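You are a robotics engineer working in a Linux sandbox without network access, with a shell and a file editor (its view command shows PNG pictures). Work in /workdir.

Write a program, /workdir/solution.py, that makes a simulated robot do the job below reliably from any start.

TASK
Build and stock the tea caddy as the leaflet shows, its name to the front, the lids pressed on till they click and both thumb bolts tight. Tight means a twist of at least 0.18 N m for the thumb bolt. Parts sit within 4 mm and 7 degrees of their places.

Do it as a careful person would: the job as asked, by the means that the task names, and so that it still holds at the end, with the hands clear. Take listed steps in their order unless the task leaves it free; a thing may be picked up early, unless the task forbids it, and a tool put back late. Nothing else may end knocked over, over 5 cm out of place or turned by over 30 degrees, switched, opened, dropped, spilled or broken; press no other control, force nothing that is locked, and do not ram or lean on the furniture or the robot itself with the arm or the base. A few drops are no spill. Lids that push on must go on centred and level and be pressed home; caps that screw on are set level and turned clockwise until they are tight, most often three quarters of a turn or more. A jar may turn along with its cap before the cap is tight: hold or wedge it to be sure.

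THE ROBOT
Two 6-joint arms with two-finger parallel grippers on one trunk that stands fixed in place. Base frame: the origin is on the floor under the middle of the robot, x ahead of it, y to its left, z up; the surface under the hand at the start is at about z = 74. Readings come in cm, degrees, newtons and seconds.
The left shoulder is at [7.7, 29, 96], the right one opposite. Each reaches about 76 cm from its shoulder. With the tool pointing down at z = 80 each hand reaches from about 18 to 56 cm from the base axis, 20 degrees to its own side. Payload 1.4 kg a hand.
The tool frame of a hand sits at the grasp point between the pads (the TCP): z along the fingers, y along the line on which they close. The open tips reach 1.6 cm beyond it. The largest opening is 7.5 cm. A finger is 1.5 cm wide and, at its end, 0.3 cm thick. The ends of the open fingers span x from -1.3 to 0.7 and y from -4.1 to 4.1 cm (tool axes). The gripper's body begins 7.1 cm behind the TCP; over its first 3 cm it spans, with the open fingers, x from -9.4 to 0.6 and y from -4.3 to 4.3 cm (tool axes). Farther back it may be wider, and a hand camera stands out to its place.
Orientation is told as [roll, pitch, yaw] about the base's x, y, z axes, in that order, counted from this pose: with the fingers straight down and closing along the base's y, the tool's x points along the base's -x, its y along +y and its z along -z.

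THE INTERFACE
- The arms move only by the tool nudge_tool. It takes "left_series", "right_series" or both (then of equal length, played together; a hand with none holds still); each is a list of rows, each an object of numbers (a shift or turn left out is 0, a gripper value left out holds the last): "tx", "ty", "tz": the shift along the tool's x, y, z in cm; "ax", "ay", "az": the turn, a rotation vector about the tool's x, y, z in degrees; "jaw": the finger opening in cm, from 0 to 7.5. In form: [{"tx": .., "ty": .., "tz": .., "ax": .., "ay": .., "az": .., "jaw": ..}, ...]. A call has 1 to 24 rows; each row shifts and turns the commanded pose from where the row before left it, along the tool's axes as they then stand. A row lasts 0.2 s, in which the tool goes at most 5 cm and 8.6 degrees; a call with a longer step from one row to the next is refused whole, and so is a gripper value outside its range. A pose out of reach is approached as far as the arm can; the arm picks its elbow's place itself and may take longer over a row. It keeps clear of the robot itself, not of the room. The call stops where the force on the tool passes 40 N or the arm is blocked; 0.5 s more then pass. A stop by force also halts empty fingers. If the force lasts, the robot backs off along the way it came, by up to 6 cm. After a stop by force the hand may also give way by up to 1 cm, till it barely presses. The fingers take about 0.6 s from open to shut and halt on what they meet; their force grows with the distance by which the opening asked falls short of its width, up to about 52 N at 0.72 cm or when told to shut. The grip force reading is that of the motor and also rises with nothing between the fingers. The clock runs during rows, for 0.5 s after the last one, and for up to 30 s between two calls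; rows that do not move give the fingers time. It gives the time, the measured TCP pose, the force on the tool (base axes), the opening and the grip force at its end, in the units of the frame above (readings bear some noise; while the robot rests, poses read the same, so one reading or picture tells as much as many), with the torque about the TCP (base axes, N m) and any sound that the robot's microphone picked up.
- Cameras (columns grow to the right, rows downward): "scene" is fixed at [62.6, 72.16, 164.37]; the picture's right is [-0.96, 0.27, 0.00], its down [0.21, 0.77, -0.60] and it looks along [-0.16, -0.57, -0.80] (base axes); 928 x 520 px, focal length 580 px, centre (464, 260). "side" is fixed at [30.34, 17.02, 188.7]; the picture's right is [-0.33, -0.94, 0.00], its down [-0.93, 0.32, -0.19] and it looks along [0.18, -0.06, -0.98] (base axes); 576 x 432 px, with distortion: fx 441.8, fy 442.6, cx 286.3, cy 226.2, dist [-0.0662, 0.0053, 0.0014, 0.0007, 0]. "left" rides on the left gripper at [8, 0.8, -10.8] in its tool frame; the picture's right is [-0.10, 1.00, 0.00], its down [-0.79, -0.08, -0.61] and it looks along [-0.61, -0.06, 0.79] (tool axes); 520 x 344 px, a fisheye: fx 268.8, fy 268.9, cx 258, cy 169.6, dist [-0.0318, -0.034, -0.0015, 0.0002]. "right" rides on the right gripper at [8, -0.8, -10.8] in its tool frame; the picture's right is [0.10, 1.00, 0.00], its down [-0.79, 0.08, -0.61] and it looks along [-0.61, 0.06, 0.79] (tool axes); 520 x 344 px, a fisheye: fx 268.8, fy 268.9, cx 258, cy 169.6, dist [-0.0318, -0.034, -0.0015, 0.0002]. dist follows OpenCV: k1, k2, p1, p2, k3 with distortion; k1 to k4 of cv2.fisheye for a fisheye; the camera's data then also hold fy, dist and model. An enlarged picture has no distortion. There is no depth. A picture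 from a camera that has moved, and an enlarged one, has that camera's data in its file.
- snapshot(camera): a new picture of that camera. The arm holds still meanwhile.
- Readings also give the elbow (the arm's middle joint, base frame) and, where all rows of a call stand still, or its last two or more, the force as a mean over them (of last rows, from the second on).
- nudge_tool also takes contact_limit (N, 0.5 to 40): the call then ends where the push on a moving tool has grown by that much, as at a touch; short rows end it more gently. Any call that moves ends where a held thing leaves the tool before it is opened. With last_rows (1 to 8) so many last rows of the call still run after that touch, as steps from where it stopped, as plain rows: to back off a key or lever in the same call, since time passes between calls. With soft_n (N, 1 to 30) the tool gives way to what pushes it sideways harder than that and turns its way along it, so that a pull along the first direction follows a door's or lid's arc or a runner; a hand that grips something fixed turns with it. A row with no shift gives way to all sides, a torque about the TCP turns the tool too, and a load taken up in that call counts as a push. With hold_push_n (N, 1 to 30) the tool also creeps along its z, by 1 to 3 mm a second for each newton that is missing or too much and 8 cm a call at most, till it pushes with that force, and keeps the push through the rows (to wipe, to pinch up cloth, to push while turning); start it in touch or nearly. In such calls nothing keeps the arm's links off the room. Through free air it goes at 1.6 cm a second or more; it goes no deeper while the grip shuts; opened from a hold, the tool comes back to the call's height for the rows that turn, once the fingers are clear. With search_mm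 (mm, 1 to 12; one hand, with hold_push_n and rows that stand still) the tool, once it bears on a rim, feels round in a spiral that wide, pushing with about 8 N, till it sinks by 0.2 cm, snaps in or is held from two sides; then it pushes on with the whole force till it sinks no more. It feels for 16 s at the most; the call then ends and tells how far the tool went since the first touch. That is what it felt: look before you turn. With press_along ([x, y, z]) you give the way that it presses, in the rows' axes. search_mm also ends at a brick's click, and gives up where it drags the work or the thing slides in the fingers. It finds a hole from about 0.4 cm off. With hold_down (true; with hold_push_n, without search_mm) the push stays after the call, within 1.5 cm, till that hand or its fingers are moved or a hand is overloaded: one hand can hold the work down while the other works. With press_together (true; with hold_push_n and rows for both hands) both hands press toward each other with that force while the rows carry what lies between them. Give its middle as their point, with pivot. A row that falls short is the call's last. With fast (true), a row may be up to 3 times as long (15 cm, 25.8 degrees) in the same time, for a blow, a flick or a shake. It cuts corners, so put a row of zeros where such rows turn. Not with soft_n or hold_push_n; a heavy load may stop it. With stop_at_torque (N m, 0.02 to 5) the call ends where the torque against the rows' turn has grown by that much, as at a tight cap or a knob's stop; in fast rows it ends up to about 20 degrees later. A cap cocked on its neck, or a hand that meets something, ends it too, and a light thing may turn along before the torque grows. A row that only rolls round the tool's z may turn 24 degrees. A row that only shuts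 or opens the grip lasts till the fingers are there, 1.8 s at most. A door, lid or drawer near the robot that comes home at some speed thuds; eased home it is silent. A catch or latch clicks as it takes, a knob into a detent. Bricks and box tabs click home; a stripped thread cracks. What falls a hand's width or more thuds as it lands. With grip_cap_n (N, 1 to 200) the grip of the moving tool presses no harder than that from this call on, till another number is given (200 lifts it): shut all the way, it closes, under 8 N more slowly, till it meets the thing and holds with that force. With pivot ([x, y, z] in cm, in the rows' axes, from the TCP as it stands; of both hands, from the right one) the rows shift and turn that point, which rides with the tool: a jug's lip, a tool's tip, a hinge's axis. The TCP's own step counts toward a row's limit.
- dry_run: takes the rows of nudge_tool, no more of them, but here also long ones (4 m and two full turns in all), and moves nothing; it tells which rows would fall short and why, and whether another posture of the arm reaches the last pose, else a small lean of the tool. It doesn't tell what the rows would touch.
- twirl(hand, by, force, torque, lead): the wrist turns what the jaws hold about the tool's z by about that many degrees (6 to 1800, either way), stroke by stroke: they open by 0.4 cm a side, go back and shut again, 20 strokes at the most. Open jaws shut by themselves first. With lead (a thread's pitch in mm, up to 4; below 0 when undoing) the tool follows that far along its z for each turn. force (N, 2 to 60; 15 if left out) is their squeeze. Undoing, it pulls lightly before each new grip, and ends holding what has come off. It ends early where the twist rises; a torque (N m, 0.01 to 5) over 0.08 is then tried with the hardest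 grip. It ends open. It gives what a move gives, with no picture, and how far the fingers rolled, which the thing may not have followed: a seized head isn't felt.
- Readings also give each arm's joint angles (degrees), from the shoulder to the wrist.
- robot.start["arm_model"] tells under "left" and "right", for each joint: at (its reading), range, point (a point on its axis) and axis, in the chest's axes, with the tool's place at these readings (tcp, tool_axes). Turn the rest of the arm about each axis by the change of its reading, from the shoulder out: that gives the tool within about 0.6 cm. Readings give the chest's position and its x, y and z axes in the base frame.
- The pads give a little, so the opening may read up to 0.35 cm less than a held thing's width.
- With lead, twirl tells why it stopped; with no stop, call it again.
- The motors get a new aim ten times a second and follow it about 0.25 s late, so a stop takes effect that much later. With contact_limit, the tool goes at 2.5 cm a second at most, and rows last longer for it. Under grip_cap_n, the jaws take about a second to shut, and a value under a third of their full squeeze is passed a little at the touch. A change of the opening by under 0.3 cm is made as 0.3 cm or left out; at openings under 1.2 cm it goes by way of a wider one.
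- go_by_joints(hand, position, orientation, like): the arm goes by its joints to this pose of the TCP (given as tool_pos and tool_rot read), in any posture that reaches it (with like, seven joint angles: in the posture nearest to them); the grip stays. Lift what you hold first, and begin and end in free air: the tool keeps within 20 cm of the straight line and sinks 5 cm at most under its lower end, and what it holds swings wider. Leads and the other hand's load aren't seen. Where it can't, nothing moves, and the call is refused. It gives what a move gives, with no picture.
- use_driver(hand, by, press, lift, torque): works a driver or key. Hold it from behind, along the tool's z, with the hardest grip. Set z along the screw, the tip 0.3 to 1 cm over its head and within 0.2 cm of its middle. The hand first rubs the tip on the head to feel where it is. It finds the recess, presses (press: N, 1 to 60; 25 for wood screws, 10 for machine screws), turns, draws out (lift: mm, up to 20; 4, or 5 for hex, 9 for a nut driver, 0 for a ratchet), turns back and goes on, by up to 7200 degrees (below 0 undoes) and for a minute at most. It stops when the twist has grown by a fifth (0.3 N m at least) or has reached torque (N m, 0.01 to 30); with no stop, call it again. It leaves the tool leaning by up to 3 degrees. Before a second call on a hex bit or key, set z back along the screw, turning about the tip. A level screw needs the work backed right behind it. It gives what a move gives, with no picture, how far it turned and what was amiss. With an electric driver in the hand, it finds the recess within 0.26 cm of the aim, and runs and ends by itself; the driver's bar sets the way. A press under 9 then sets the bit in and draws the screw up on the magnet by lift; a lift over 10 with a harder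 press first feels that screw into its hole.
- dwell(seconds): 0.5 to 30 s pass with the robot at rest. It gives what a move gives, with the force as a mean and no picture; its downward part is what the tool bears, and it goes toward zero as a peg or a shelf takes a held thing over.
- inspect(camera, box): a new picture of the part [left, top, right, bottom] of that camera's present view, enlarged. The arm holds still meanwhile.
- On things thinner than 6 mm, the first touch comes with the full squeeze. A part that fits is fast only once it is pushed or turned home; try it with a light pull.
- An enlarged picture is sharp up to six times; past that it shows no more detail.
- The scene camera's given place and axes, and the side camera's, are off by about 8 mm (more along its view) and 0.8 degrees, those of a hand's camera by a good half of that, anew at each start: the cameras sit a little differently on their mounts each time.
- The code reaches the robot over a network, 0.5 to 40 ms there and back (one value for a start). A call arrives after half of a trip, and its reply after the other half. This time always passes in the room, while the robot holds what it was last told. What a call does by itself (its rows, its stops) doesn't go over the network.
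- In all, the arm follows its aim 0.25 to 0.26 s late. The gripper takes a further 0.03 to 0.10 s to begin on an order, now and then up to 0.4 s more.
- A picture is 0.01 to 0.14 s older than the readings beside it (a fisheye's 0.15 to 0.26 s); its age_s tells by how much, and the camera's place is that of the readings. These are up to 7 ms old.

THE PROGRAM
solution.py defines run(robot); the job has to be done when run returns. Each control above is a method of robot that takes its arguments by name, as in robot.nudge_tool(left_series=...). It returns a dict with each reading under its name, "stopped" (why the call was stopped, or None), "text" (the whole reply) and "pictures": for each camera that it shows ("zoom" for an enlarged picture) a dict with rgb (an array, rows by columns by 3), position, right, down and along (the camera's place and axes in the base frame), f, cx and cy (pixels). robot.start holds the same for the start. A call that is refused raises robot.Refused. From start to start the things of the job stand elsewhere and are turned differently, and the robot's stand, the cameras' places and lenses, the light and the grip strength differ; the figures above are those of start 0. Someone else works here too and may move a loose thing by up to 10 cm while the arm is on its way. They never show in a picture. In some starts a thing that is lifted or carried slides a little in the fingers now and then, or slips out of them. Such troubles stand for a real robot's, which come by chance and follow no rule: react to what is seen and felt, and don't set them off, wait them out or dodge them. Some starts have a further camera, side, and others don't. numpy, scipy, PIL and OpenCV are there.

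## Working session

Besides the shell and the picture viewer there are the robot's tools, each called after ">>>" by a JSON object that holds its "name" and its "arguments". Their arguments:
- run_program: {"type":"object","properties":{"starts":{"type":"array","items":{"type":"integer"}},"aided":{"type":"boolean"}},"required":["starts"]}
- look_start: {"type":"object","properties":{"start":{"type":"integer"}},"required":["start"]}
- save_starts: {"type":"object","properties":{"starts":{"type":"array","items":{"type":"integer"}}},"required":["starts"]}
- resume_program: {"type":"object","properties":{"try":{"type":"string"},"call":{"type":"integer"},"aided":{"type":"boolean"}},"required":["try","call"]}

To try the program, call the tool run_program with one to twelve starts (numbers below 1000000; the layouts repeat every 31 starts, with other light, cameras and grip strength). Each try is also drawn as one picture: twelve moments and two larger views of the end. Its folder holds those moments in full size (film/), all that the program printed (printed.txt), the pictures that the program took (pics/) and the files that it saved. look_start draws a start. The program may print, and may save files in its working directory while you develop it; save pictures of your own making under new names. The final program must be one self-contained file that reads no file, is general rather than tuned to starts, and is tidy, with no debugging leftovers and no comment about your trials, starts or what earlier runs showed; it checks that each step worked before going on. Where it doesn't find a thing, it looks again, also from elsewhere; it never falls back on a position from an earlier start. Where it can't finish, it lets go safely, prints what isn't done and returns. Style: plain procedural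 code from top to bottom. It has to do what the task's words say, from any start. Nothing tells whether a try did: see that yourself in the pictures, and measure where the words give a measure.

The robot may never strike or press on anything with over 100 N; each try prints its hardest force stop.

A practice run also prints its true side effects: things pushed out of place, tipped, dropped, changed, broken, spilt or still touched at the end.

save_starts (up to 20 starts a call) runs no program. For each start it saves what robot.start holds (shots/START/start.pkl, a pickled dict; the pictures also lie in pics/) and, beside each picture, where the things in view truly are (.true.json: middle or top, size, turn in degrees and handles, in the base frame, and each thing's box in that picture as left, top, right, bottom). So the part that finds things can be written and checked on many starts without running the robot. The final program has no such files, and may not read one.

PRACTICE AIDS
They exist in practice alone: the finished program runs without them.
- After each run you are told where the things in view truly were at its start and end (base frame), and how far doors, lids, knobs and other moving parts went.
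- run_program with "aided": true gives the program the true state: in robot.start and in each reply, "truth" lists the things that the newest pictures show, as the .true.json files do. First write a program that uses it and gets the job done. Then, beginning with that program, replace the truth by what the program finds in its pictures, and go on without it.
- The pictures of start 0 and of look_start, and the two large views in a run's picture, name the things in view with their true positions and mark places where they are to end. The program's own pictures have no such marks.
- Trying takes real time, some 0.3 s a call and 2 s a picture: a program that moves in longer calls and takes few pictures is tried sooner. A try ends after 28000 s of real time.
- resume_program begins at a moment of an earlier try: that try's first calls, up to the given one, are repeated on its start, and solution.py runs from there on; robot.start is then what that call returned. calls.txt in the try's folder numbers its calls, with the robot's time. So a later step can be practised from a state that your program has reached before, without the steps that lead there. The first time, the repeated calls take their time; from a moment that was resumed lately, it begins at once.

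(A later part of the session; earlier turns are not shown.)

View /workdir/tmp/a.png

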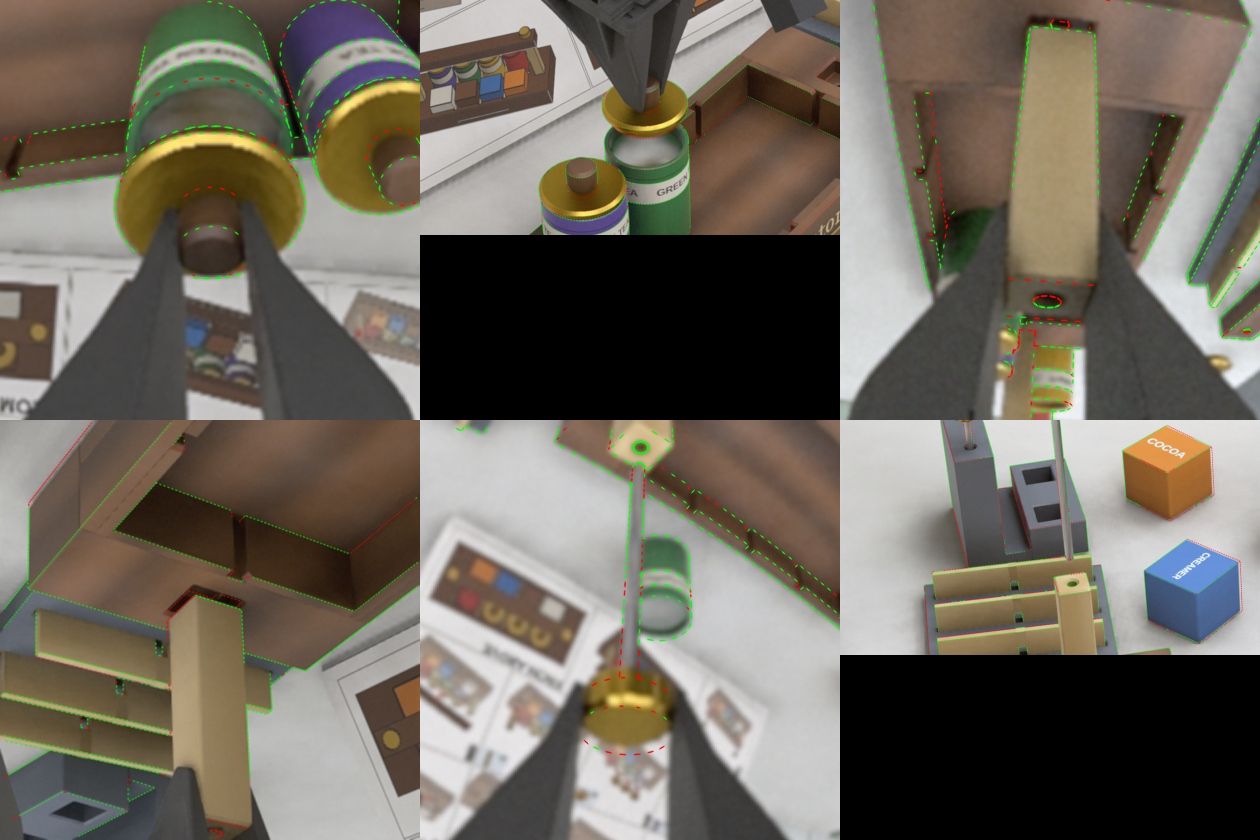

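```bash
cd /workdir; ls; wc -l src/*; cat build.sh; cat src/a_head.py src/b_shapes.py
```

```text
__pycache__
build.sh
bundle.py
core.py
dev.py
e1.py
e2.py
e3.py
kin.py
models.py
mont.py
pics
runs
shots
solution.py
src
start0
t1.py
t10.py
t11.py
t12.py
t13.py
t14.py
t15.py
t16.py
t17.py
t18.py
t19.py
t2.py
t20.py
t21.py
t3.py
t4.py
t5.py
t6.py
t7.py
t8.py
t9.py
tmp
vis.py
  178 src/a_head.py
  129 src/b_shapes.py
  186 src/c_vision.py
  244 src/d_belief.py
  102 src/e_motion.py
  165 src/f_find.py
  168 src/g_plan.py
   94 src/h_look.py
  207 src/i_handle.py
   83 src/x_dev.py
 1556 total
#!/bin/bash
# build.sh [dev file]: joins the parts into solution.py
cd /workdir; cat src/[a-w]_*.py > core.py
if [ -n "$1" ]; then cat core.py src/x_dev.py "$1" > solution.py; else cp core.py solution.py; fi
"""Builds and stocks the tea caddy.

Every part is tracked by fitting the edges of its model to the pictures. One filter holds the poses of the parts
together with the errors of the arms and cameras, so each picture also calibrates the robot. Units: cm and degrees.
"""
import itertools

import cv2
import numpy as np
from scipy.spatial import ConvexHull
from scipy.spatial.transform import Rotation

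TABLE = 74.0
UP = np.array([0.0, 0.0, 1.0])
SIDE = {"left": 1, "right": -1}
OTHER = {"left": "right", "right": "left"}
STATE = {}


# ---------------------------------------------------------------- geometry

def rot(v):
    return cv2.Rodrigues(np.radians(np.array(v, float)))[0]


def rvec(R):
    return Rotation.from_matrix(R).as_rotvec(degrees=True)


def frame(p=(0, 0, 0), R=np.eye(3)):
    T = np.eye(4)
    T[:3, :3], T[:3, 3] = R, p
    return T


def inv(T):
    return frame(-T[:3, :3].T @ T[:3, 3], T[:3, :3].T)


def spin(yaw, p=(0, 0, 0)):
    return frame(p, rot([0, 0, yaw]))


def raised(T, height):
    return frame(height * UP) @ T


def screw(x):
    return frame(x[:3], rot(x[3:]))


def between(A, B):
    """The shift and turn from A to B, in A's axes."""
    D = inv(A) @ B
    return np.r_[D[:3, 3], rvec(D[:3, :3])]


def adjoint(T):
    """Turns a small motion in T's own axes into one in the axes that T is given in."""
    A = np.kron(np.eye(2), T[:3, :3])
    A[:3, 3:] = np.radians(np.cross(T[:3, 3], T[:3, :3].T).T)
    return A


def carry(T, P):
    return np.asarray(P, float) @ T[:3, :3].T + T[:3, 3]


def norm(v):
    return np.linalg.norm(v, axis=-1)


def unit(v):
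    return v / np.maximum(norm(v), 1e-9)[..., None]


def wrap(angle, period=360):
    return (angle + period / 2) % period - period / 2


def heading(v):
    return np.degrees(np.arctan2(v[1], v[0]))


def lean(T):
    return np.degrees(np.arccos(np.clip(T[2, 2], -1, 1)))


def tool(p, yaw=0, tilt=0, roll=0):
    """A tool pose: fingers down, then tilted forward about the closing line, then turned."""
    return frame(p, rot([0, 0, yaw]) @ rot([0, -tilt, 0]) @ rot([roll, 0, 0]) @ np.diag([-1, 1, -1]))


def tool_angles(T):
    yaw, pitch, roll = Rotation.from_matrix(T[:3, :3] @ np.diag([-1, 1, -1])).as_euler("ZYX", degrees=True)
    return yaw, -pitch, roll


# ---------------------------------------------------------------- arm kinematics

FOOT = np.array([6.0, 30.0, 96.0])
UPPER_ARM, FOREARM, WRIST, ELBOW_KINK = 26.4, 25.225, 7.4, 13.77
WRIST_TO_TCP = np.array([4.4, 0.0, 16.63])
LOWEST = np.array([-100.0, -60, 17, -87, 3, -117])
HIGHEST = np.array([120.0, 116, 160, 87, 177, 117])


def mirror(T, side):
    M = np.diag([1, SIDE[side], 1, 1])
    return M @ T @ M


def linkage(q):
    """The left arm's shoulder, elbow and two wrist points, and the tool's pose, for these joint angles."""
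    turn, pitch, sway, roll = np.radians([-q[0], 90 - q[1] - q[2] - q[3], q[4] - 90, q[5]])
    out, across = np.array([np.cos(turn), np.sin(turn), 0]), np.array([-np.sin(turn), np.cos(turn), 0])
    slopes = np.r_[0, np.radians([90 - q[1], 90 + ELBOW_KINK - q[1] - q[2]]), pitch][:, None]
    ways = out * np.cos(slopes) + UP * np.sin(slopes)
    points = FOOT + np.cumsum(ways * [[2], [UPPER_ARM], [FOREARM], [WRIST]], axis=0)
    z = ways[3] * np.cos(sway) + across * np.sin(sway)
    x, y = out * np.sin(pitch) - UP * np.cos(pitch), across * np.cos(sway) - ways[3] * np.sin(sway)
    R = np.array([x * np.cos(roll) - y * np.sin(roll), x * np.sin(roll) + y * np.cos(roll), z]).T
    return points, frame(points[3] + R @ WRIST_TO_TCP, R)


def forward(q, side):
    return mirror(linkage(q)[1], side)


def inverse(T, side):
    T = mirror(T, side)
    x, z = T[:3, 0], T[:3, 2]
    wrist = T[:3, 3] - T[:3, :3] @ WRIST_TO_TCP - FOOT
    turn = np.arctan2(wrist[1], wrist[0])
    out, across = np.array([np.cos(turn), np.sin(turn), 0]), np.array([-np.sin(turn), np.cos(turn), 0])
    pitch, sway = np.arctan2(z[2], z @ out), np.arcsin(np.clip(z @ across, -1, 1))
    u, v = wrist @ out - 2 - WRIST * np.cos(pitch), wrist[2] - WRIST * np.sin(pitch)
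    bend = np.arccos(np.clip((u * u + v * v - UPPER_ARM ** 2 - FOREARM ** 2) / (2 * UPPER_ARM * FOREARM), -1, 1))
    rise = np.arctan2(v, u) + np.arctan2(FOREARM * np.sin(bend), UPPER_ARM + FOREARM * np.cos(bend))
    x0 = out * np.sin(pitch) - UP * np.cos(pitch)
    y0 = across * np.cos(sway) - (out * np.cos(pitch) + UP * np.sin(pitch)) * np.sin(sway)
    q = np.degrees([-turn, -rise, bend, rise - bend - pitch, sway, np.arctan2(-x @ y0, x @ x0)])
    return wrap(q + [0, 90, ELBOW_KINK, -ELBOW_KINK, 90, 0])


def gravity_load(q):
    """About how hard the arm's weight bends each joint."""
    upper, fore, pitch, sway = np.radians(
        [90 - q[1], 90 + ELBOW_KINK - q[1] - q[2], 90 - q[1] - q[2] - q[3], q[4] - 90])
    wrist = (1 + np.cos(sway)) / 2 * np.cos(pitch)
    elbow = 0.6 * np.cos(fore) + wrist / 4
    return np.array([0, np.cos(upper) + elbow, elbow, wrist, np.sin(sway) * np.sin(pitch), 0])


def footing(side, errors):
    foot = frame(FOOT * [1, SIDE[side], 1])
    return foot @ screw(errors[12:18]) @ inv(foot)


def true_pose(side, q, errors):
    """Where the tool really is at these readings, given joint offsets, sag, and errors of the foot and the tool."""
    bent = q + errors[:6] + errors[6:12] * gravity_load(q)
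    return footing(side, errors) @ forward(bent, side) @ screw(errors[18:])


def joints_for(hand, T):
    """The joint readings at which the hand is really at T."""
    side, errors = hand["side"], hand["on"]["errors"]
    q = bent = inverse(inv(footing(side, errors)) @ T @ inv(screw(errors[18:]) @ hand["local"]), side)
    for _ in range(3):
        q = bent - errors[:6] - errors[6:12] * gravity_load(q)
    return q


def joint_room(q):
    return min((q - LOWEST).min(), (HIGHEST - q).min())


# ---------------------------------------------------------------- models of the parts

COLOUR = {
    "walnut": (0.5, 0.36, 0.28), "beech": (1.05, 0.86, 0.58), "slate": (0.42, 0.46, 0.53),
    "gold": (0.56, 0.44, 0.14), "steel": (0.45, 0.45, 0.47), "hole": (0.12, 0.09, 0.08),
    "finger": (0.22, 0.23, 0.25), "knob": (0.52, 0.41, 0.35), "label": (1.15, 1.15, 1.1), "unknown": (np.nan,) * 3,
    "sugar": (1.16, 1.15, 1.15), "coffee": (0.56, 0.38, 0.27), "creamer": (0.35, 0.56, 0.94),
    "cocoa": (1.06, 0.62, 0.26), "black tea": (0.58, 0.5, 0.86), "green tea": (0.42, 0.68, 0.45),
    "camomile": (1.1, 0.9, 0.4), "beaker": (1.06, 0.5, 0.47), "inside": (0.42, 0.12, 0.1), "tea": (0.6, 0.6, 0.58),
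}
CARTONS = ("sugar", "coffee", "creamer", "cocoa")
TINS = ("black tea", "green tea", "camomile")
FLOOR, RIM, PITCH, SOCKET, SOCKET_FLOOR = 1.2, 4.0, 5.8, 14.2, 2.6
TIN_HEIGHT, POST_HEIGHT, BAR_HEIGHT, BOLT_LENGTH = 7.4, 9.6, 2.0, 12.8
# The holders that parts come in, the parts' places in them, and how deep they sit there.
HOLDERS = {
    "long divider": ("long rack", [frame((0, 0, 0.4))], 0.6),
    "short divider": ("short rack", [spin(90, (x, 0, 0.4)) for x in (-4.2, 0, 4.2)], 0.6),
    "post": ("stand", [frame((x, 0, 0.4)) for x in (-2.8, 2.8)], 2.6),
    "bolt": ("stand", [frame((x, 5.5, 0.4)) for x in (-3, 3)], 9.6),
}
# Sections of a finger from its tip back: z, the two edges in x, and the thickness.
FINGER = ((1.65, -0.58, 0.53, 0.29), (0.3, -1.8, 0.67, 0.43), (-1.2, -2.75, 0.67, 0.7), (-3.2, -4.0, 0.72, 1.47),
          (-6.3, -8.5, 0.85, 2.5))


def block(x0, x1, y0, y1, z0, z1, colour, edges=True):
    low, high = np.sort([[x0, x1], [y0, y1], [z0, z1]]).T
    corners = np.array(list(itertools.product(*zip(low, high))), float)
    lines = [corners[[i, i | b]] for i in range(8) for b in (1, 2, 4) if edges and not i & b]
    return dict(normals=np.r_[np.eye(3), -np.eye(3)], limits=np.r_[high, -low], radius=0, colour=colour,
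                lines=lines, rounds=[], corners=corners)


def drum(radius, z0, z1, colour, x=0, y=0, edges=True):
    corners = np.array(list(itertools.product((x - radius, x + radius), (y - radius, y + radius), (z0, z1))))
    return dict(normals=np.array([UP, -UP]), limits=np.array([z1, -z0]), radius=radius, centre=np.array([x, y]),
                colour=colour, lines=[], rounds=[(x, y, radius, z0, z1)] if edges else [], corners=corners)


def wedge(corners, colour, lines=()):
    corners = np.array(corners, float)
    planes = np.unique(ConvexHull(corners).equations.round(6), axis=0)
    return dict(normals=planes[:, :3], limits=-planes[:, 3], radius=0, colour=colour,
                lines=[corners[list(line)] for line in lines], rounds=[], corners=corners)


def shape(solids, symmetry=180):
    """Convex solids in one frame; symmetry is the turn about z after which it looks the same (0 if round)."""
    corners = np.vstack([s["corners"] for s in solids])
    return dict(solids=solids, low=corners.min(0), high=corners.max(0), symmetry=symmetry,
                lines=np.array([line for s in solids for line in s["lines"]]).reshape(-1, 2, 3),
                rounds=[r for s in solids for r in s["rounds"]])


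def tray_shape():
    solids = [block(-11.85, 11.85, -6.05, 6.05, 0, FLOOR, "walnut", False)]
    near, far = SOCKET - 1.14, SOCKET + 1.14
    for i in (-1, 1):
        solids += [block(-11.85, 11.85, i * 6.05, i * 6.65, 0, RIM, "walnut"),
                   block(i * 11.85, i * near, -6.65, 6.65, 0, RIM, "walnut"),
                   block(i * far, i * 16.5, -6.65, 6.65, 0, RIM, "walnut"),
                   block(i * near, i * far, -1.14, 1.14, 0, SOCKET_FLOOR, "walnut"),
                   drum(0.33, SOCKET_FLOOR, SOCKET_FLOOR + 0.01, "hole", i * SOCKET)]
        for j in (-1, 1):
            solids += [block(i * near, i * far, j * 1.14, j * 6.65, 0, RIM, "walnut"),
                       block(i * 11.35, i * 11.85, j * 0.32, j * 6.05, FLOOR, RIM, "walnut"),
                       block(i * 0.32, i * (PITCH - 0.32), j * 5.55, j * 6.05, FLOOR, RIM, "walnut"),
                       block(i * (PITCH + 0.32), i * 11.85, j * 5.55, j * 6.05, FLOOR, RIM, "walnut")]
    return shape(solids)


def part_shapes():
    teeth = [(i * a, i * b) for i in (-1, 1) for a, b in ((0.3, PITCH - 0.3), (PITCH + 0.3, 11.8))]
    shapes = {
        "tray": tray_shape(),
        "long divider": shape([block(-11.8, 11.8, -0.25, 0.25, 0, 1.4, "beech")]
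                              + [block(a, b, -0.25, 0.25, 1.4, 2.8, "beech") for a, b in teeth]),
        "short divider": shape([block(-6, 6, -0.25, 0.25, 1.4, 2.8, "beech")]
                               + [block(i * 0.3, i * 6, -0.25, 0.25, 0, 1.4, "beech") for i in (-1, 1)]),
        "long rack": shape([block(-12.45, 12.45, -1.6, 1.6, 0, 1, "slate")]),
        "short rack": shape([block(-6, 6, -6.8, 6.8, 0, 1, "slate")]),
        "stand": shape([block(-4.75, 4.75, y0, y1, 0, top, "slate")
                        for y0, y1, top in ((-2.5, 2, 3), (2, 4, 1), (4, 7, 10))], 360),
        "post": shape([block(-1.1, 1.1, -1.1, 1.1, 0, POST_HEIGHT, "beech"),
                       drum(0.34, POST_HEIGHT, POST_HEIGHT + 0.01, "hole")], 90),
        "bar": shape([block(-16.2, 16.2, -1.7, 1.7, 0, BAR_HEIGHT, "walnut")]
                     + [drum(0.35, BAR_HEIGHT, BAR_HEIGHT + 0.01, "hole", i * SOCKET) for i in (-1, 1)]),
        "bolt": shape([drum(1.3, BOLT_LENGTH, BOLT_LENGTH + 0.9, "gold"), drum(0.27, 0, BOLT_LENGTH, "steel")], 0),
        "lid": shape([drum(2.55, 0.6, 0.9, "gold"), drum(0.9, 0.9, 2.4, "knob"), drum(2.2, 0, 0.6, "gold")], 0),
        "beaker": shape([drum(2.55, 0, TIN_HEIGHT, "beaker"), drum(2.2, TIN_HEIGHT, TIN_HEIGHT + 0.01, "inside")], 0),
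    }
    for kind in CARTONS:
        shapes[kind] = shape([block(-2.55, 2.55, -2.55, 2.55, 0, 4.6, kind)], 90)
    for kind in TINS:
        shapes[kind] = shape([drum(2.55, 0, TIN_HEIGHT, kind), drum(2.56, 4.5, 6.15, "label"),
                              drum(2.25, TIN_HEIGHT, TIN_HEIGHT + 0.01, "tea", edges=False)], 0)
    return shapes


def finger_section(section, opening, sign, grow=0.0):
    z, back, front, thick = section
    inner, z = opening / 2 - min(grow, 0.05), z + grow
    return [(x, sign * (inner + y), z) for x, y in ((back - grow, 0), (front + grow, 0),
                                                    (front + grow, thick + 2 * grow), (back - grow, 0.3 + 2 * grow))]


def finger_shape(opening):
    sides, tip = [(i, i + 4) for i in range(4)], [(i, (i + 1) % 4) for i in range(4)]
    return shape([wedge(finger_section(a, opening, sign) + finger_section(b, opening, sign), "finger",
                        sides + (tip if a is FINGER[0] else []))
                  for sign in (-1, 1) for a, b in zip(FINGER[:3], FINGER[1:])])


def gripper_shape(opening):
    """The gripper, a little oversize, as something that hides other things."""
    solids = [wedge(finger_section(a, opening, sign, 0.12) + finger_section(b, opening, sign, 0.12), "unknown")
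              for sign in (-1, 1) for a, b in ((FINGER[0], FINGER[2]), (FINGER[2], FINGER[4]))]
    return shape(solids + [block(-9.8, 1.2, -5, 5, -10.3, -5.9, "unknown", False),
                           block(-10, -0.6, -3.8, 3.8, -20, -10.3, "unknown", False),
                           block(6, 10, -2.8, 2.8, -13.5, -8.8, "unknown", False),
                           block(-1, 6, -1.4, 1.4, -13.5, -11.2, "unknown", False)])


SHAPES = part_shapes()
LINKS = [shape([drum(radius, -radius, length + radius, "unknown", edges=False)])
         for radius, length in ((5.5, UPPER_ARM), (4.5, FOREARM), (4.5, WRIST))]
```

```bash
cd /workdir; cat src/c_vision.py src/d_belief.py
```

```text
# ---------------------------------------------------------------- pictures and edges

def white_of(rgb):
    """The colour of the table top, which fills much of a whole picture."""
    pixels = rgb[::4, ::4].reshape(-1, 3).astype(np.float32)
    level = pixels.sum(1)
    low, high = np.percentile(level, [65, 92])
    return np.median(pixels[(level >= low) & (level <= high)], axis=0) + 1


def given_pose(picture):
    u, _, vt = np.linalg.svd(np.c_[picture["right"], picture["down"], picture["along"]])
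    return frame(picture["position"], u @ vt)


def make_view(picture, camera):
    light = cv2.GaussianBlur((picture["rgb"] / camera["white"]).astype(np.float32) ** 2, (0, 0), 0.7)
    return dict(camera=camera, light=light, image=np.sqrt(light), lens=picture.get("model"), dist=picture.get("dist"),
                focal=np.array([picture["f"], picture.get("fy", picture["f"])]),
                centre=np.array([picture["cx"], picture["cy"]]) - 0.5, slopes={})


def project(view, P):
    T, k = view["camera"]["T"], view["dist"]
    Q = (np.asarray(P, float) - T[:3, 3]) @ T[:3, :3]
    if view["lens"] == "fisheye":
        r = np.maximum(np.hypot(Q[..., 0], Q[..., 1]), 1e-9)
        t = np.minimum(np.arctan2(r, Q[..., 2]), 1.35)
        s = t * t
        xy = Q[..., :2] * (t * (1 + s * (k[0] + s * (k[1] + s * (k[2] + s * k[3])))) / r)[..., None]
    else:
        xy = Q[..., :2] / np.maximum(Q[..., 2:], 1e-3)
        if k is not None:
            x, y = xy[..., 0], xy[..., 1]
            s = np.minimum(x * x + y * y, 3)
            g = 1 + s * (k[0] + s * (k[1] + s * k[4]))
            xy = np.stack([x * g + 2 * k[2] * x * y + k[3] * (s + 2 * x * x),
                           y * g + k[2] * (s + 2 * y * y) + 2 * k[3] * x * y], -1)
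    return xy * view["focal"] + view["centre"]


def in_picture(view, uv, margin=3):
    height, width = view["image"].shape[:2]
    inside = ((uv > margin) & (uv < np.array([width, height]) - 1 - margin)).all(-1)
    return inside & (norm(uv - view["centre"]) < 0.48 * width - margin) if view["lens"] == "fisheye" else inside


def sample(image, uv):
    return cv2.remap(image, uv.astype(np.float32), None, cv2.INTER_LINEAR, borderMode=cv2.BORDER_REPLICATE)


def first_hits(solid, eye, rays):
    """How far each ray goes to a convex solid (infinite if it misses), and the normal there."""
    along = solid["normals"] @ rays.T
    along[np.abs(along) < 1e-9] = 1e-9
    t = (solid["limits"] - solid["normals"] @ eye)[:, None] / along
    entries = np.where(along < 0, t, -1e9)
    enter, leave = entries.max(0), np.where(along > 0, t, 1e9).min(0)
    normal = solid["normals"][entries.argmax(0)]
    if solid["radius"]:
        e, flat = eye[:2] - solid["centre"], rays[:, :2]
        a, b = (flat ** 2).sum(1), flat @ e
        root = b * b - a * (e @ e - solid["radius"] ** 2)
        half = np.sqrt(np.maximum(root, 0))
        wall = (-b - half) / a
        leave = np.where(root > 0, np.minimum(leave, (-b + half) / a), -1e9)
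        outward = np.c_[(e + flat * wall[:, None]) / solid["radius"], 0 * wall]
        normal, enter = np.where((wall > enter)[:, None], outward, normal), np.maximum(enter, wall)
    return np.where((enter < leave) & (enter > 0), enter, np.inf), normal


def cast(scene, eye, rays):
    """Depth, shaded colour and place in the scene's list of what each ray meets first."""
    depth = np.where(rays[:, 2] < -1e-3, (TABLE - eye[2]) / np.minimum(rays[:, 2], -1e-3), 1e4)
    colour, owner = np.ones((len(rays), 3)), np.full(len(rays), -1)
    for number, thing in enumerate(scene):
        R, model = thing["T"][:3, :3], thing["shape"]
        origin, own = (eye - thing["T"][:3, 3]) @ R, rays @ R
        own[np.abs(own) < 1e-9] = 1e-9
        if thing["T"][2, 3] < TABLE + 0.2 and model["high"][2] > 1.5:
            ground = origin + own * depth[:, None]
            shade = 0.25 * np.exp(-norm(ground - np.clip(ground, model["low"], model["high"])) / 2.5)
            colour[owner < 0] *= 1 - shade[owner < 0, None]
        a, b = (model["low"] - 1e-3 - origin) / own, (model["high"] + 1e-3 - origin) / own
        near = np.flatnonzero(np.maximum(np.minimum(a, b).max(1), 0) < np.maximum(a, b).min(1))
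        for solid in model["solids"] if len(near) else ():
            far, normal = first_hits(solid, origin, own[near])
            hit = far < depth[near]
            k = near[hit]
            depth[k], owner[k] = far[hit], number
            colour[k] = np.outer(0.7 + 0.3 * normal[hit] @ R[2], COLOUR[solid["colour"]])
    return depth, colour, owner


def outline(model, eye, gap):
    """Points on a shape's edges, with their directions, in the shape's frame."""
    points, ways, lines = [np.zeros((0, 3))], [np.zeros((0, 3))], list(model["lines"])
    for x, y, r, z0, z1 in model["rounds"]:
        a = np.linspace(0, 2 * np.pi, int(np.clip(6.3 * r / gap, 10, 90)), endpoint=False)
        for z in (z0, z1):
            points.append(np.c_[x + r * np.cos(a), y + r * np.sin(a), z + 0 * a])
            ways.append(np.c_[-np.sin(a), np.cos(a), 0 * a])
        e = eye[:2] - (x, y)
        spread = np.arccos(min(1, r / max(norm(e), 1e-6)))
        for a in np.arctan2(e[1], e[0]) + np.array([-spread, spread]):
            lines.append([[x + r * np.cos(a), y + r * np.sin(a), z] for z in (z0, z1)])
    lines = np.array(lines)
    count = np.round(norm(lines[:, 1] - lines[:, 0]) / gap + 0.2).astype(int)
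    k = np.repeat(np.arange(len(count)), count)
    t = (np.arange(len(k)) - np.repeat(np.cumsum(count) - count, count) + 0.5) / count[k]
    along = lines[k, 1] - lines[k, 0]
    return np.vstack(points + [lines[k, 0] + along * t[:, None]]), np.vstack(ways + [unit(along)])


def edges(view, things, scene):
    """The edges of these things that the view should show, with the step of colour across each."""
    eye, focal = view["camera"]["T"][:3, 3], view["focal"][0]
    parts = []
    for number, thing in enumerate(things):
        T, model = thing["T"], thing["shape"]
        origin = carry(inv(T), eye)
        far = max(norm(origin - (model["low"] + model["high"]) / 2), 10)
        points, ways = outline(model, origin, min(6 * far / focal, 1.0))
        parts.append((points, carry(T, points), ways @ T[:3, :3].T, np.full(len(points), number)))
    local, P, ways, who = [np.concatenate(column) for column in zip(*parts)]
    far, rays = norm(P - eye), unit(P - eye)
    across = np.cross(rays, ways)
    k = np.flatnonzero(in_picture(view, project(view, P)) & (norm(across) > 0.25))
    k = k[cast(scene, eye, rays[k])[0] > far[k] - 0.05]
    pixel = unit(across[k]) / focal
    seen = cast(scene, eye, np.vstack([rays[k] + s * pixel for s in (-2.6, -0.7, 0.7, 2.6)]))[1].reshape(4, -1, 3)
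    step, clutter = seen[2] - seen[1], norm(seen[0] - seen[1]) + norm(seen[3] - seen[2])
    keep = (norm(step) > 0.07) & np.isfinite(clutter)
    k, step, clutter, pixel = k[keep], step[keep], clutter[keep], pixel[keep]
    uv = project(view, P[k])
    normal = unit(project(view, P[k] + 0.01 * ways[k]) - uv)[:, ::-1] * (1, -1)
    normal *= np.sign((normal * (project(view, eye + rays[k] + pixel) - uv)).sum(1))[:, None]
    hue = step - 0.5 * step.mean(1, keepdims=True)
    weight = np.minimum(norm(step) / 0.5, 1) * norm(across[k]) * np.where(clutter > 0.3 * norm(step), 0.35, 1)
    # Between two pale greys, shadows decide which side is the brighter.
    either = (seen[1:3, keep].min((0, 2)) > 0.7) & (np.ptp(seen[1:3, keep], axis=2).max(0) < 0.08)
    return dict(local=local[k], who=who[k], uv=uv, normal=normal, weight=weight, either=either,
                probe=hue / (hue * step).sum(1)[:, None])


def match(view, found, span):
    """The offset in pixels from each edge to the best fitting step in the picture, and how sure that is."""
    offsets, along = np.arange(-span - 2, span + 3), found["normal"][:, ::-1] * (1, -1)
    light = sum(sample(view["light"], (found["uv"] + s * along)[:, None] + offsets[:, None] * found["normal"][:, None])
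                for s in (-1.7, 0, 1.7)) / 3
    light = light / (2 * np.sqrt(light).mean(1, keepdims=True) + 0.02)
    steps = ((light[:, 2:] - light[:, :-2]) * found["probe"][:, None]).sum(2)
    steps = np.where(found["either"][:, None], np.abs(steps), steps)
    middle, offsets = steps[:, 1:-1], offsets[2:-2]
    peak = (middle >= steps[:, :-2]) & (middle > steps[:, 2:]) & (middle > 0.08)
    score = peak * np.minimum(middle, 0.6) * np.exp(-0.5 * (offsets / (0.6 * span + 0.5)) ** 2)
    i, j = np.arange(len(score)), score.argmax(1)
    a, b, c = steps[i, j], steps[i, j + 1], steps[i, j + 2]
    fine = np.clip(0.5 * (a - c) / np.minimum(a - 2 * b + c, -1e-6), -0.5, 0.5)
    return offsets[j] + fine, peak[i, j] * np.clip(b / 0.3, 0, 1)


def agreement(view, found, P, blur):
    """For each placing P of the edge points, how well the blurred picture bears them out (0 to 1)."""
    if blur not in view["slopes"]:
        image = cv2.GaussianBlur(view["image"], (0, 0), blur)
        view["slopes"][blur] = [cv2.Sobel(image, cv2.CV_32F, a, 1 - a) * float(0.31 * np.hypot(blur, 1))
                                for a in (1, 0)]
    uv, normal = project(view, P), found["normal"]
    gx, gy = [np.einsum("snc,nc->sn", sample(g, uv), found["probe"].astype(np.float32)) for g in view["slopes"][blur]]
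    across, along = gx * normal[:, 0] + gy * normal[:, 1], np.abs(gx * normal[:, 1] - gy * normal[:, 0])
    across = np.where(found["either"], np.maximum(across, -0.7 * across), across)
    return np.clip((across - 0.7 * along) / 0.6, 0, 1) @ found["weight"] / found["weight"].sum()


def thinned(found, most):
    total = np.cumsum(found["weight"])
    k = np.unique(np.searchsorted(total, (np.arange(most) + 0.5) / most * total[-1]))
    return {name: column[k] for name, column in found.items()}


def edge_points(things, found):
    T = np.array([thing["T"] for thing in things])[found["who"]]
    return np.einsum("nij,nj->ni", T[:, :3, :3], found["local"]) + T[:, :3, 3]


# ---------------------------------------------------------------- the filter: where everything is, and how surely

ARM_DOUBT = np.r_[[2.5] * 6, 0, [1.0] * 4, 0, [0.7] * 3, [0.7] * 3, [0.08] * 3, [0.5] * 3]
VIEW_DOUBT = np.array([0.3, 0.3, 0.3, 0.5, 0.5, 0.5])
HAND_DOUBT = np.array([0.1, 0.1, 0.1, 0.22, 0.22, 0.22])


def new_body(kind, local, on=None, size=6, **more):
    """Adds something with a pose to the filter. It rides on another body, or stands in the room."""
    first = len(STATE["drift"])
    STATE["cov"], STATE["drift"] = np.pad(STATE["cov"], (0, size)), np.pad(STATE["drift"], (0, size))
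    body = dict(kind=kind, local=local, on=on, rows=slice(first, first + size), **more)
    STATE["bodies"].append(body)
    refresh()
    return body


def refresh():
    """Works out each body's pose in the room, and how that moves with the filter's numbers."""
    done = set()

    def update(body):
        if id(body) in done:
            return
        done.add(id(body))
        parent = body["on"]
        if parent:
            update(parent)
        if "errors" in body:
            body["local"] = true_pose(body["side"], body["q"], body["errors"])
        body["T"] = parent["T"] @ body["local"] if parent else body["local"]
        body["moves"] = parent["moves"].copy() if parent else np.zeros((6, len(STATE["drift"])))
        body["moves"][:, body["rows"]] = adjoint(body["T"]) @ body.get("effects", np.eye(6))

    for body in STATE["bodies"]:
        update(body)


def loosen(body, doubt, about=None):
    """Adds doubt about a body's pose: shifts and turns in the axes of the pose about (its own if left out)."""
    A = np.diag(doubt) if about is None else adjoint(inv(body["T"]) @ about) * doubt
    STATE["cov"][body["rows"], body["rows"]] += A @ A.T


def put(body, T, on, doubt, about=None):
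    """Forgets what was known of a body and sets it anew."""
    body["on"], body["local"] = on, inv(on["T"]) @ T if on else T
    STATE["cov"][body["rows"]] = 0
    STATE["cov"][:, body["rows"]] = 0
    refresh()
    loosen(body, doubt, about)


def sliding(shift, turn):
    """The doubt about something that stands on a level surface."""
    return np.array([shift, shift, 0, 0, 0, turn])


def advance(step):
    for body in STATE["bodies"]:
        if "errors" in body:
            body["errors"] = body["errors"] + step[body["rows"]]
        else:
            body["local"] = body["local"] @ screw(step[body["rows"]])
    STATE["drift"] = STATE["drift"] + step
    refresh()


def remember():
    return STATE["cov"].copy(), STATE["drift"], [dict(body) for body in STATE["bodies"]]


def recall(memory):
    STATE["cov"], STATE["drift"] = memory[0].copy(), memory[1]
    for body, copy in zip(STATE["bodies"], memory[2]):
        body.update(copy)


def seek(view, things, scene):
    """Tries poses of the things (as one piece) against the camera, as far as the doubt goes, and takes the best."""
    found = edges(view, things, scene)
    if len(found["uv"]) < 10:
        return
    found = thinned(found, 160)
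    P = edge_points(things, found)
    middle = P.mean(0)
    link = adjoint(frame(-middle)) @ (things[0]["moves"] - view["camera"]["moves"])
    values, axes = np.linalg.eigh(link @ STATE["cov"] @ link.T)
    sigmas = np.sqrt(np.maximum(values, 1e-10))
    random = np.random.default_rng(0)

    def placings(X):
        motion = (X * sigmas) @ axes.T
        turned = (P - middle) @ Rotation.from_rotvec(motion[:, 3:], degrees=True).as_matrix().transpose(0, 2, 1)
        return turned + middle + motion[:, None, :3]

    reach = np.sqrt((np.median(norm(project(view, placings(np.eye(6))) - project(view, P)), axis=1) ** 2).sum())
    if reach < 2:
        return
    X, width = 1.25 * random.normal(size=(2500, 6)), 0.5
    for _ in range(5):
        blur = int(np.clip(round(0.5 * width * reach), 1, 6))
        score = agreement(view, found, placings(X), blur) - 0.006 * (X ** 2).sum(1)
        best = X[np.argsort(-score)[:25]]
        X = np.vstack([best, np.repeat(best, 24, axis=0) + 0.6 * width * random.normal(size=(600, 6))])
        width *= 0.62
    advance(STATE["cov"] @ link.T @ axes @ (best[0] / sigmas))


def fit(views, things, scene, spans=(6, 4, 3)):
    """Brings the models' edges onto the pictures' and updates the filter.

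    Gives for each view and thing the weight of the edges that were borne out, and of all that should show.
    """
    size = len(STATE["drift"])
    tally, information = np.zeros((2, len(views), len(things))), np.zeros((size, size))
    for span in spans:
        matched = []
        for number, view in enumerate(views):
            found = edges(view, things, scene)
            if len(found["uv"]):
                matched.append((number, view, found, *match(view, found, span)))
        for _ in range(3):
            information, pull = np.zeros((size, size)), np.zeros(size)
            for number, view, found, offset, sure in matched:
                P, normal, who = edge_points(things, found), found["normal"], found["who"]
                uv = project(view, P)
                miss = offset - ((uv - found["uv"]) * normal).sum(1)
                slope = np.stack([((project(view, P + 0.01 * a) - uv) * normal).sum(1) * 100 for a in np.eye(3)], 1)
                noise = np.hypot(0.5, 0.025 * norm(slope))
                weight = found["weight"] * sure / (2 * noise) ** 2
                weight = weight / (1 + (miss / np.maximum(1.3 * noise, span / 3)) ** 2) ** 2
                rows = np.c_[slope, np.radians(np.cross(P, slope))]
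                for i in np.unique(who):
                    mine, link = who == i, things[i]["moves"] - view["camera"]["moves"]
                    information += link.T @ (rows[mine].T @ (rows[mine] * weight[mine, None])) @ link
                    pull += link.T @ (rows[mine].T @ (weight * miss)[mine])
                borne = found["weight"] * sure * (np.abs(miss) < 2.2 * noise)
                tally[:, number] = [np.bincount(who, w, len(things)) for w in (borne, found["weight"])]
            gain = np.linalg.solve(np.eye(size) + STATE["cov"] @ information, STATE["cov"])
            advance(gain @ (pull + information @ STATE["drift"]) - STATE["drift"])
    if information.any():
        STATE["cov"] = (gain + gain.T) / 2
    STATE["drift"] = np.zeros(size)
    return tally


def support(tally):
    return tally[0].sum() / max(tally[1].sum(), 1e-6)


def arm_bodies(hand):
    """The gripper and the arm's links, as things that can be in the way."""
    points = linkage(hand["on"]["q"])[0] * [1, SIDE[hand["side"]], 1]
    bodies = [hand]
    for model, a, b in zip(LINKS, points, points[1:]):
        z = unit(b - a)
        x = unit(np.cross(z, [-a[1] + FOOT[1] * SIDE[hand["side"]], a[0] - FOOT[0], 0]))
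        bodies.append(dict(T=frame(a, np.c_[x, np.cross(z, x), z]), shape=model))
    return bodies


def known(but=()):
    return [thing for thing in STATE["things"] if thing["known"] and not any(thing is other for other in but)]


def whole_scene(but=()):
    return known(but) + [body for hand in STATE["hands"].values() for body in arm_bodies(hand)]


def things_of(kind):
    return [thing for thing in STATE["things"] if thing["kind"] == kind]


def take_readings(reply):
    STATE["reply"] = reply
    for side, hand in STATE["hands"].items():
        roll, pitch, yaw = reply[side + "_tool_rot"]
        arm = hand["on"]
        arm["read"] = tool(reply[side + "_tool_pos"], yaw, -pitch, roll)
        q = inverse(arm["read"], side)
        if np.abs(q - arm["q"]).max() > 0.5:
            T = true_pose(side, q, arm["errors"])
            arm["effects"] = np.array([between(T, true_pose(side, q, arm["errors"] + 0.01 * a)) * 100
                                       for a in np.eye(len(ARM_DOUBT))]).T
        # What the arm's model leaves unexplained changes as the arm moves on.
        kept, rows = np.exp(-norm(q - arm["q"]) / 25), hand["rows"]
        hand["local"], arm["q"] = screw(kept * between(np.eye(4), hand["local"])), q
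        STATE["cov"][rows] *= kept
        STATE["cov"][:, rows] *= kept
        loosen(hand, HAND_DOUBT * np.sqrt(1 - kept ** 2))
        if abs(reply[side + "_opening"] - hand["opening"]) > 0.03:
            hand["opening"] = reply[side + "_opening"]
            hand["shape"] = gripper_shape(hand["opening"])
    refresh()


def set_up(robot):
    STATE.clear()
    STATE.update(robot=robot, bodies=[], things=[], hands={}, cameras={}, cov=np.zeros((0, 0)), drift=np.zeros(0))
    for side in SIDE:
        size = len(ARM_DOUBT)
        arm = new_body("arm", np.eye(4), size=size, side=side, q=np.zeros(6), errors=np.zeros(size),
                       effects=np.zeros((6, size)))
        loosen(arm, ARM_DOUBT)
        STATE["hands"][side] = new_body("hand", np.eye(4), arm, side=side, opening=-1, holds=None)
    take_readings(robot.start)
    for hand in STATE["hands"].values():
        hand.update(aim=hand["on"]["read"], adrift=True, parked=False)
    for name, picture in robot.start["pictures"].items():
        hand = STATE["hands"].get(name)
        mount = new_body("mount", inv(hand["T"]) @ given_pose(picture) if hand else given_pose(picture), hand)
        loosen(mount, np.repeat([0.45, 0.35] if hand else [0.9, 0.8], 3) * [1, 1, 1 if hand else 1.6, 1, 1, 1])
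        camera = new_body("camera", np.eye(4), mount, white=white_of(picture["rgb"]), placed=False)
        camera["whole"] = make_view(picture, camera)
        STATE["cameras"][name] = camera
    counts = {"short divider": 3, "lid": 3, "post": 2, "bolt": 2}
    for kind, model in SHAPES.items():
        for _ in range(counts.get(kind, 1)):
            STATE["things"].append(new_body(kind, np.eye(4), shape=model, known=False, lost=False, done=False,
                                            sunk=HOLDERS[kind][2] if kind in HOLDERS else 0))
    for kind, (holder, places, _) in HOLDERS.items():
        for thing, place in zip(things_of(kind), places):
            thing.update(on=things_of(holder)[0], local=place)


def take_view(name, focus=None):
    """A new picture; with focus (some points), an enlarged one of these, or None if they are out of sight."""
    robot, camera = STATE["robot"], STATE["cameras"][name]
    # Seen from afar, the things are never quite where the hands found them: such a view gets some freedom of its own.
    middle = np.array([45, 10, TABLE]) if focus is None else focus.mean(0)
    put(camera, camera["on"]["T"], camera["on"], VIEW_DOUBT * (focus is not None or name not in SIDE), frame(middle))
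    if focus is None:
        camera["whole"] = make_view(robot.snapshot(camera=name)["pictures"][name], camera)
        return camera["whole"]
    uv = project(camera["whole"], focus)
    if not in_picture(camera["whole"], uv.mean(0), 12):
        return None
    middle, half = (uv.min(0) + uv.max(0)) / 2, np.maximum(np.ptp(uv, axis=0) / 2 + 6, 40)
    size = camera["whole"]["image"].shape[1::-1]
    box = np.r_[np.maximum(middle - half, 0), np.minimum(middle + half, size)]
    return make_view(robot.inspect(camera=name, box=[int(v) for v in box])["pictures"]["zoom"], camera)
```

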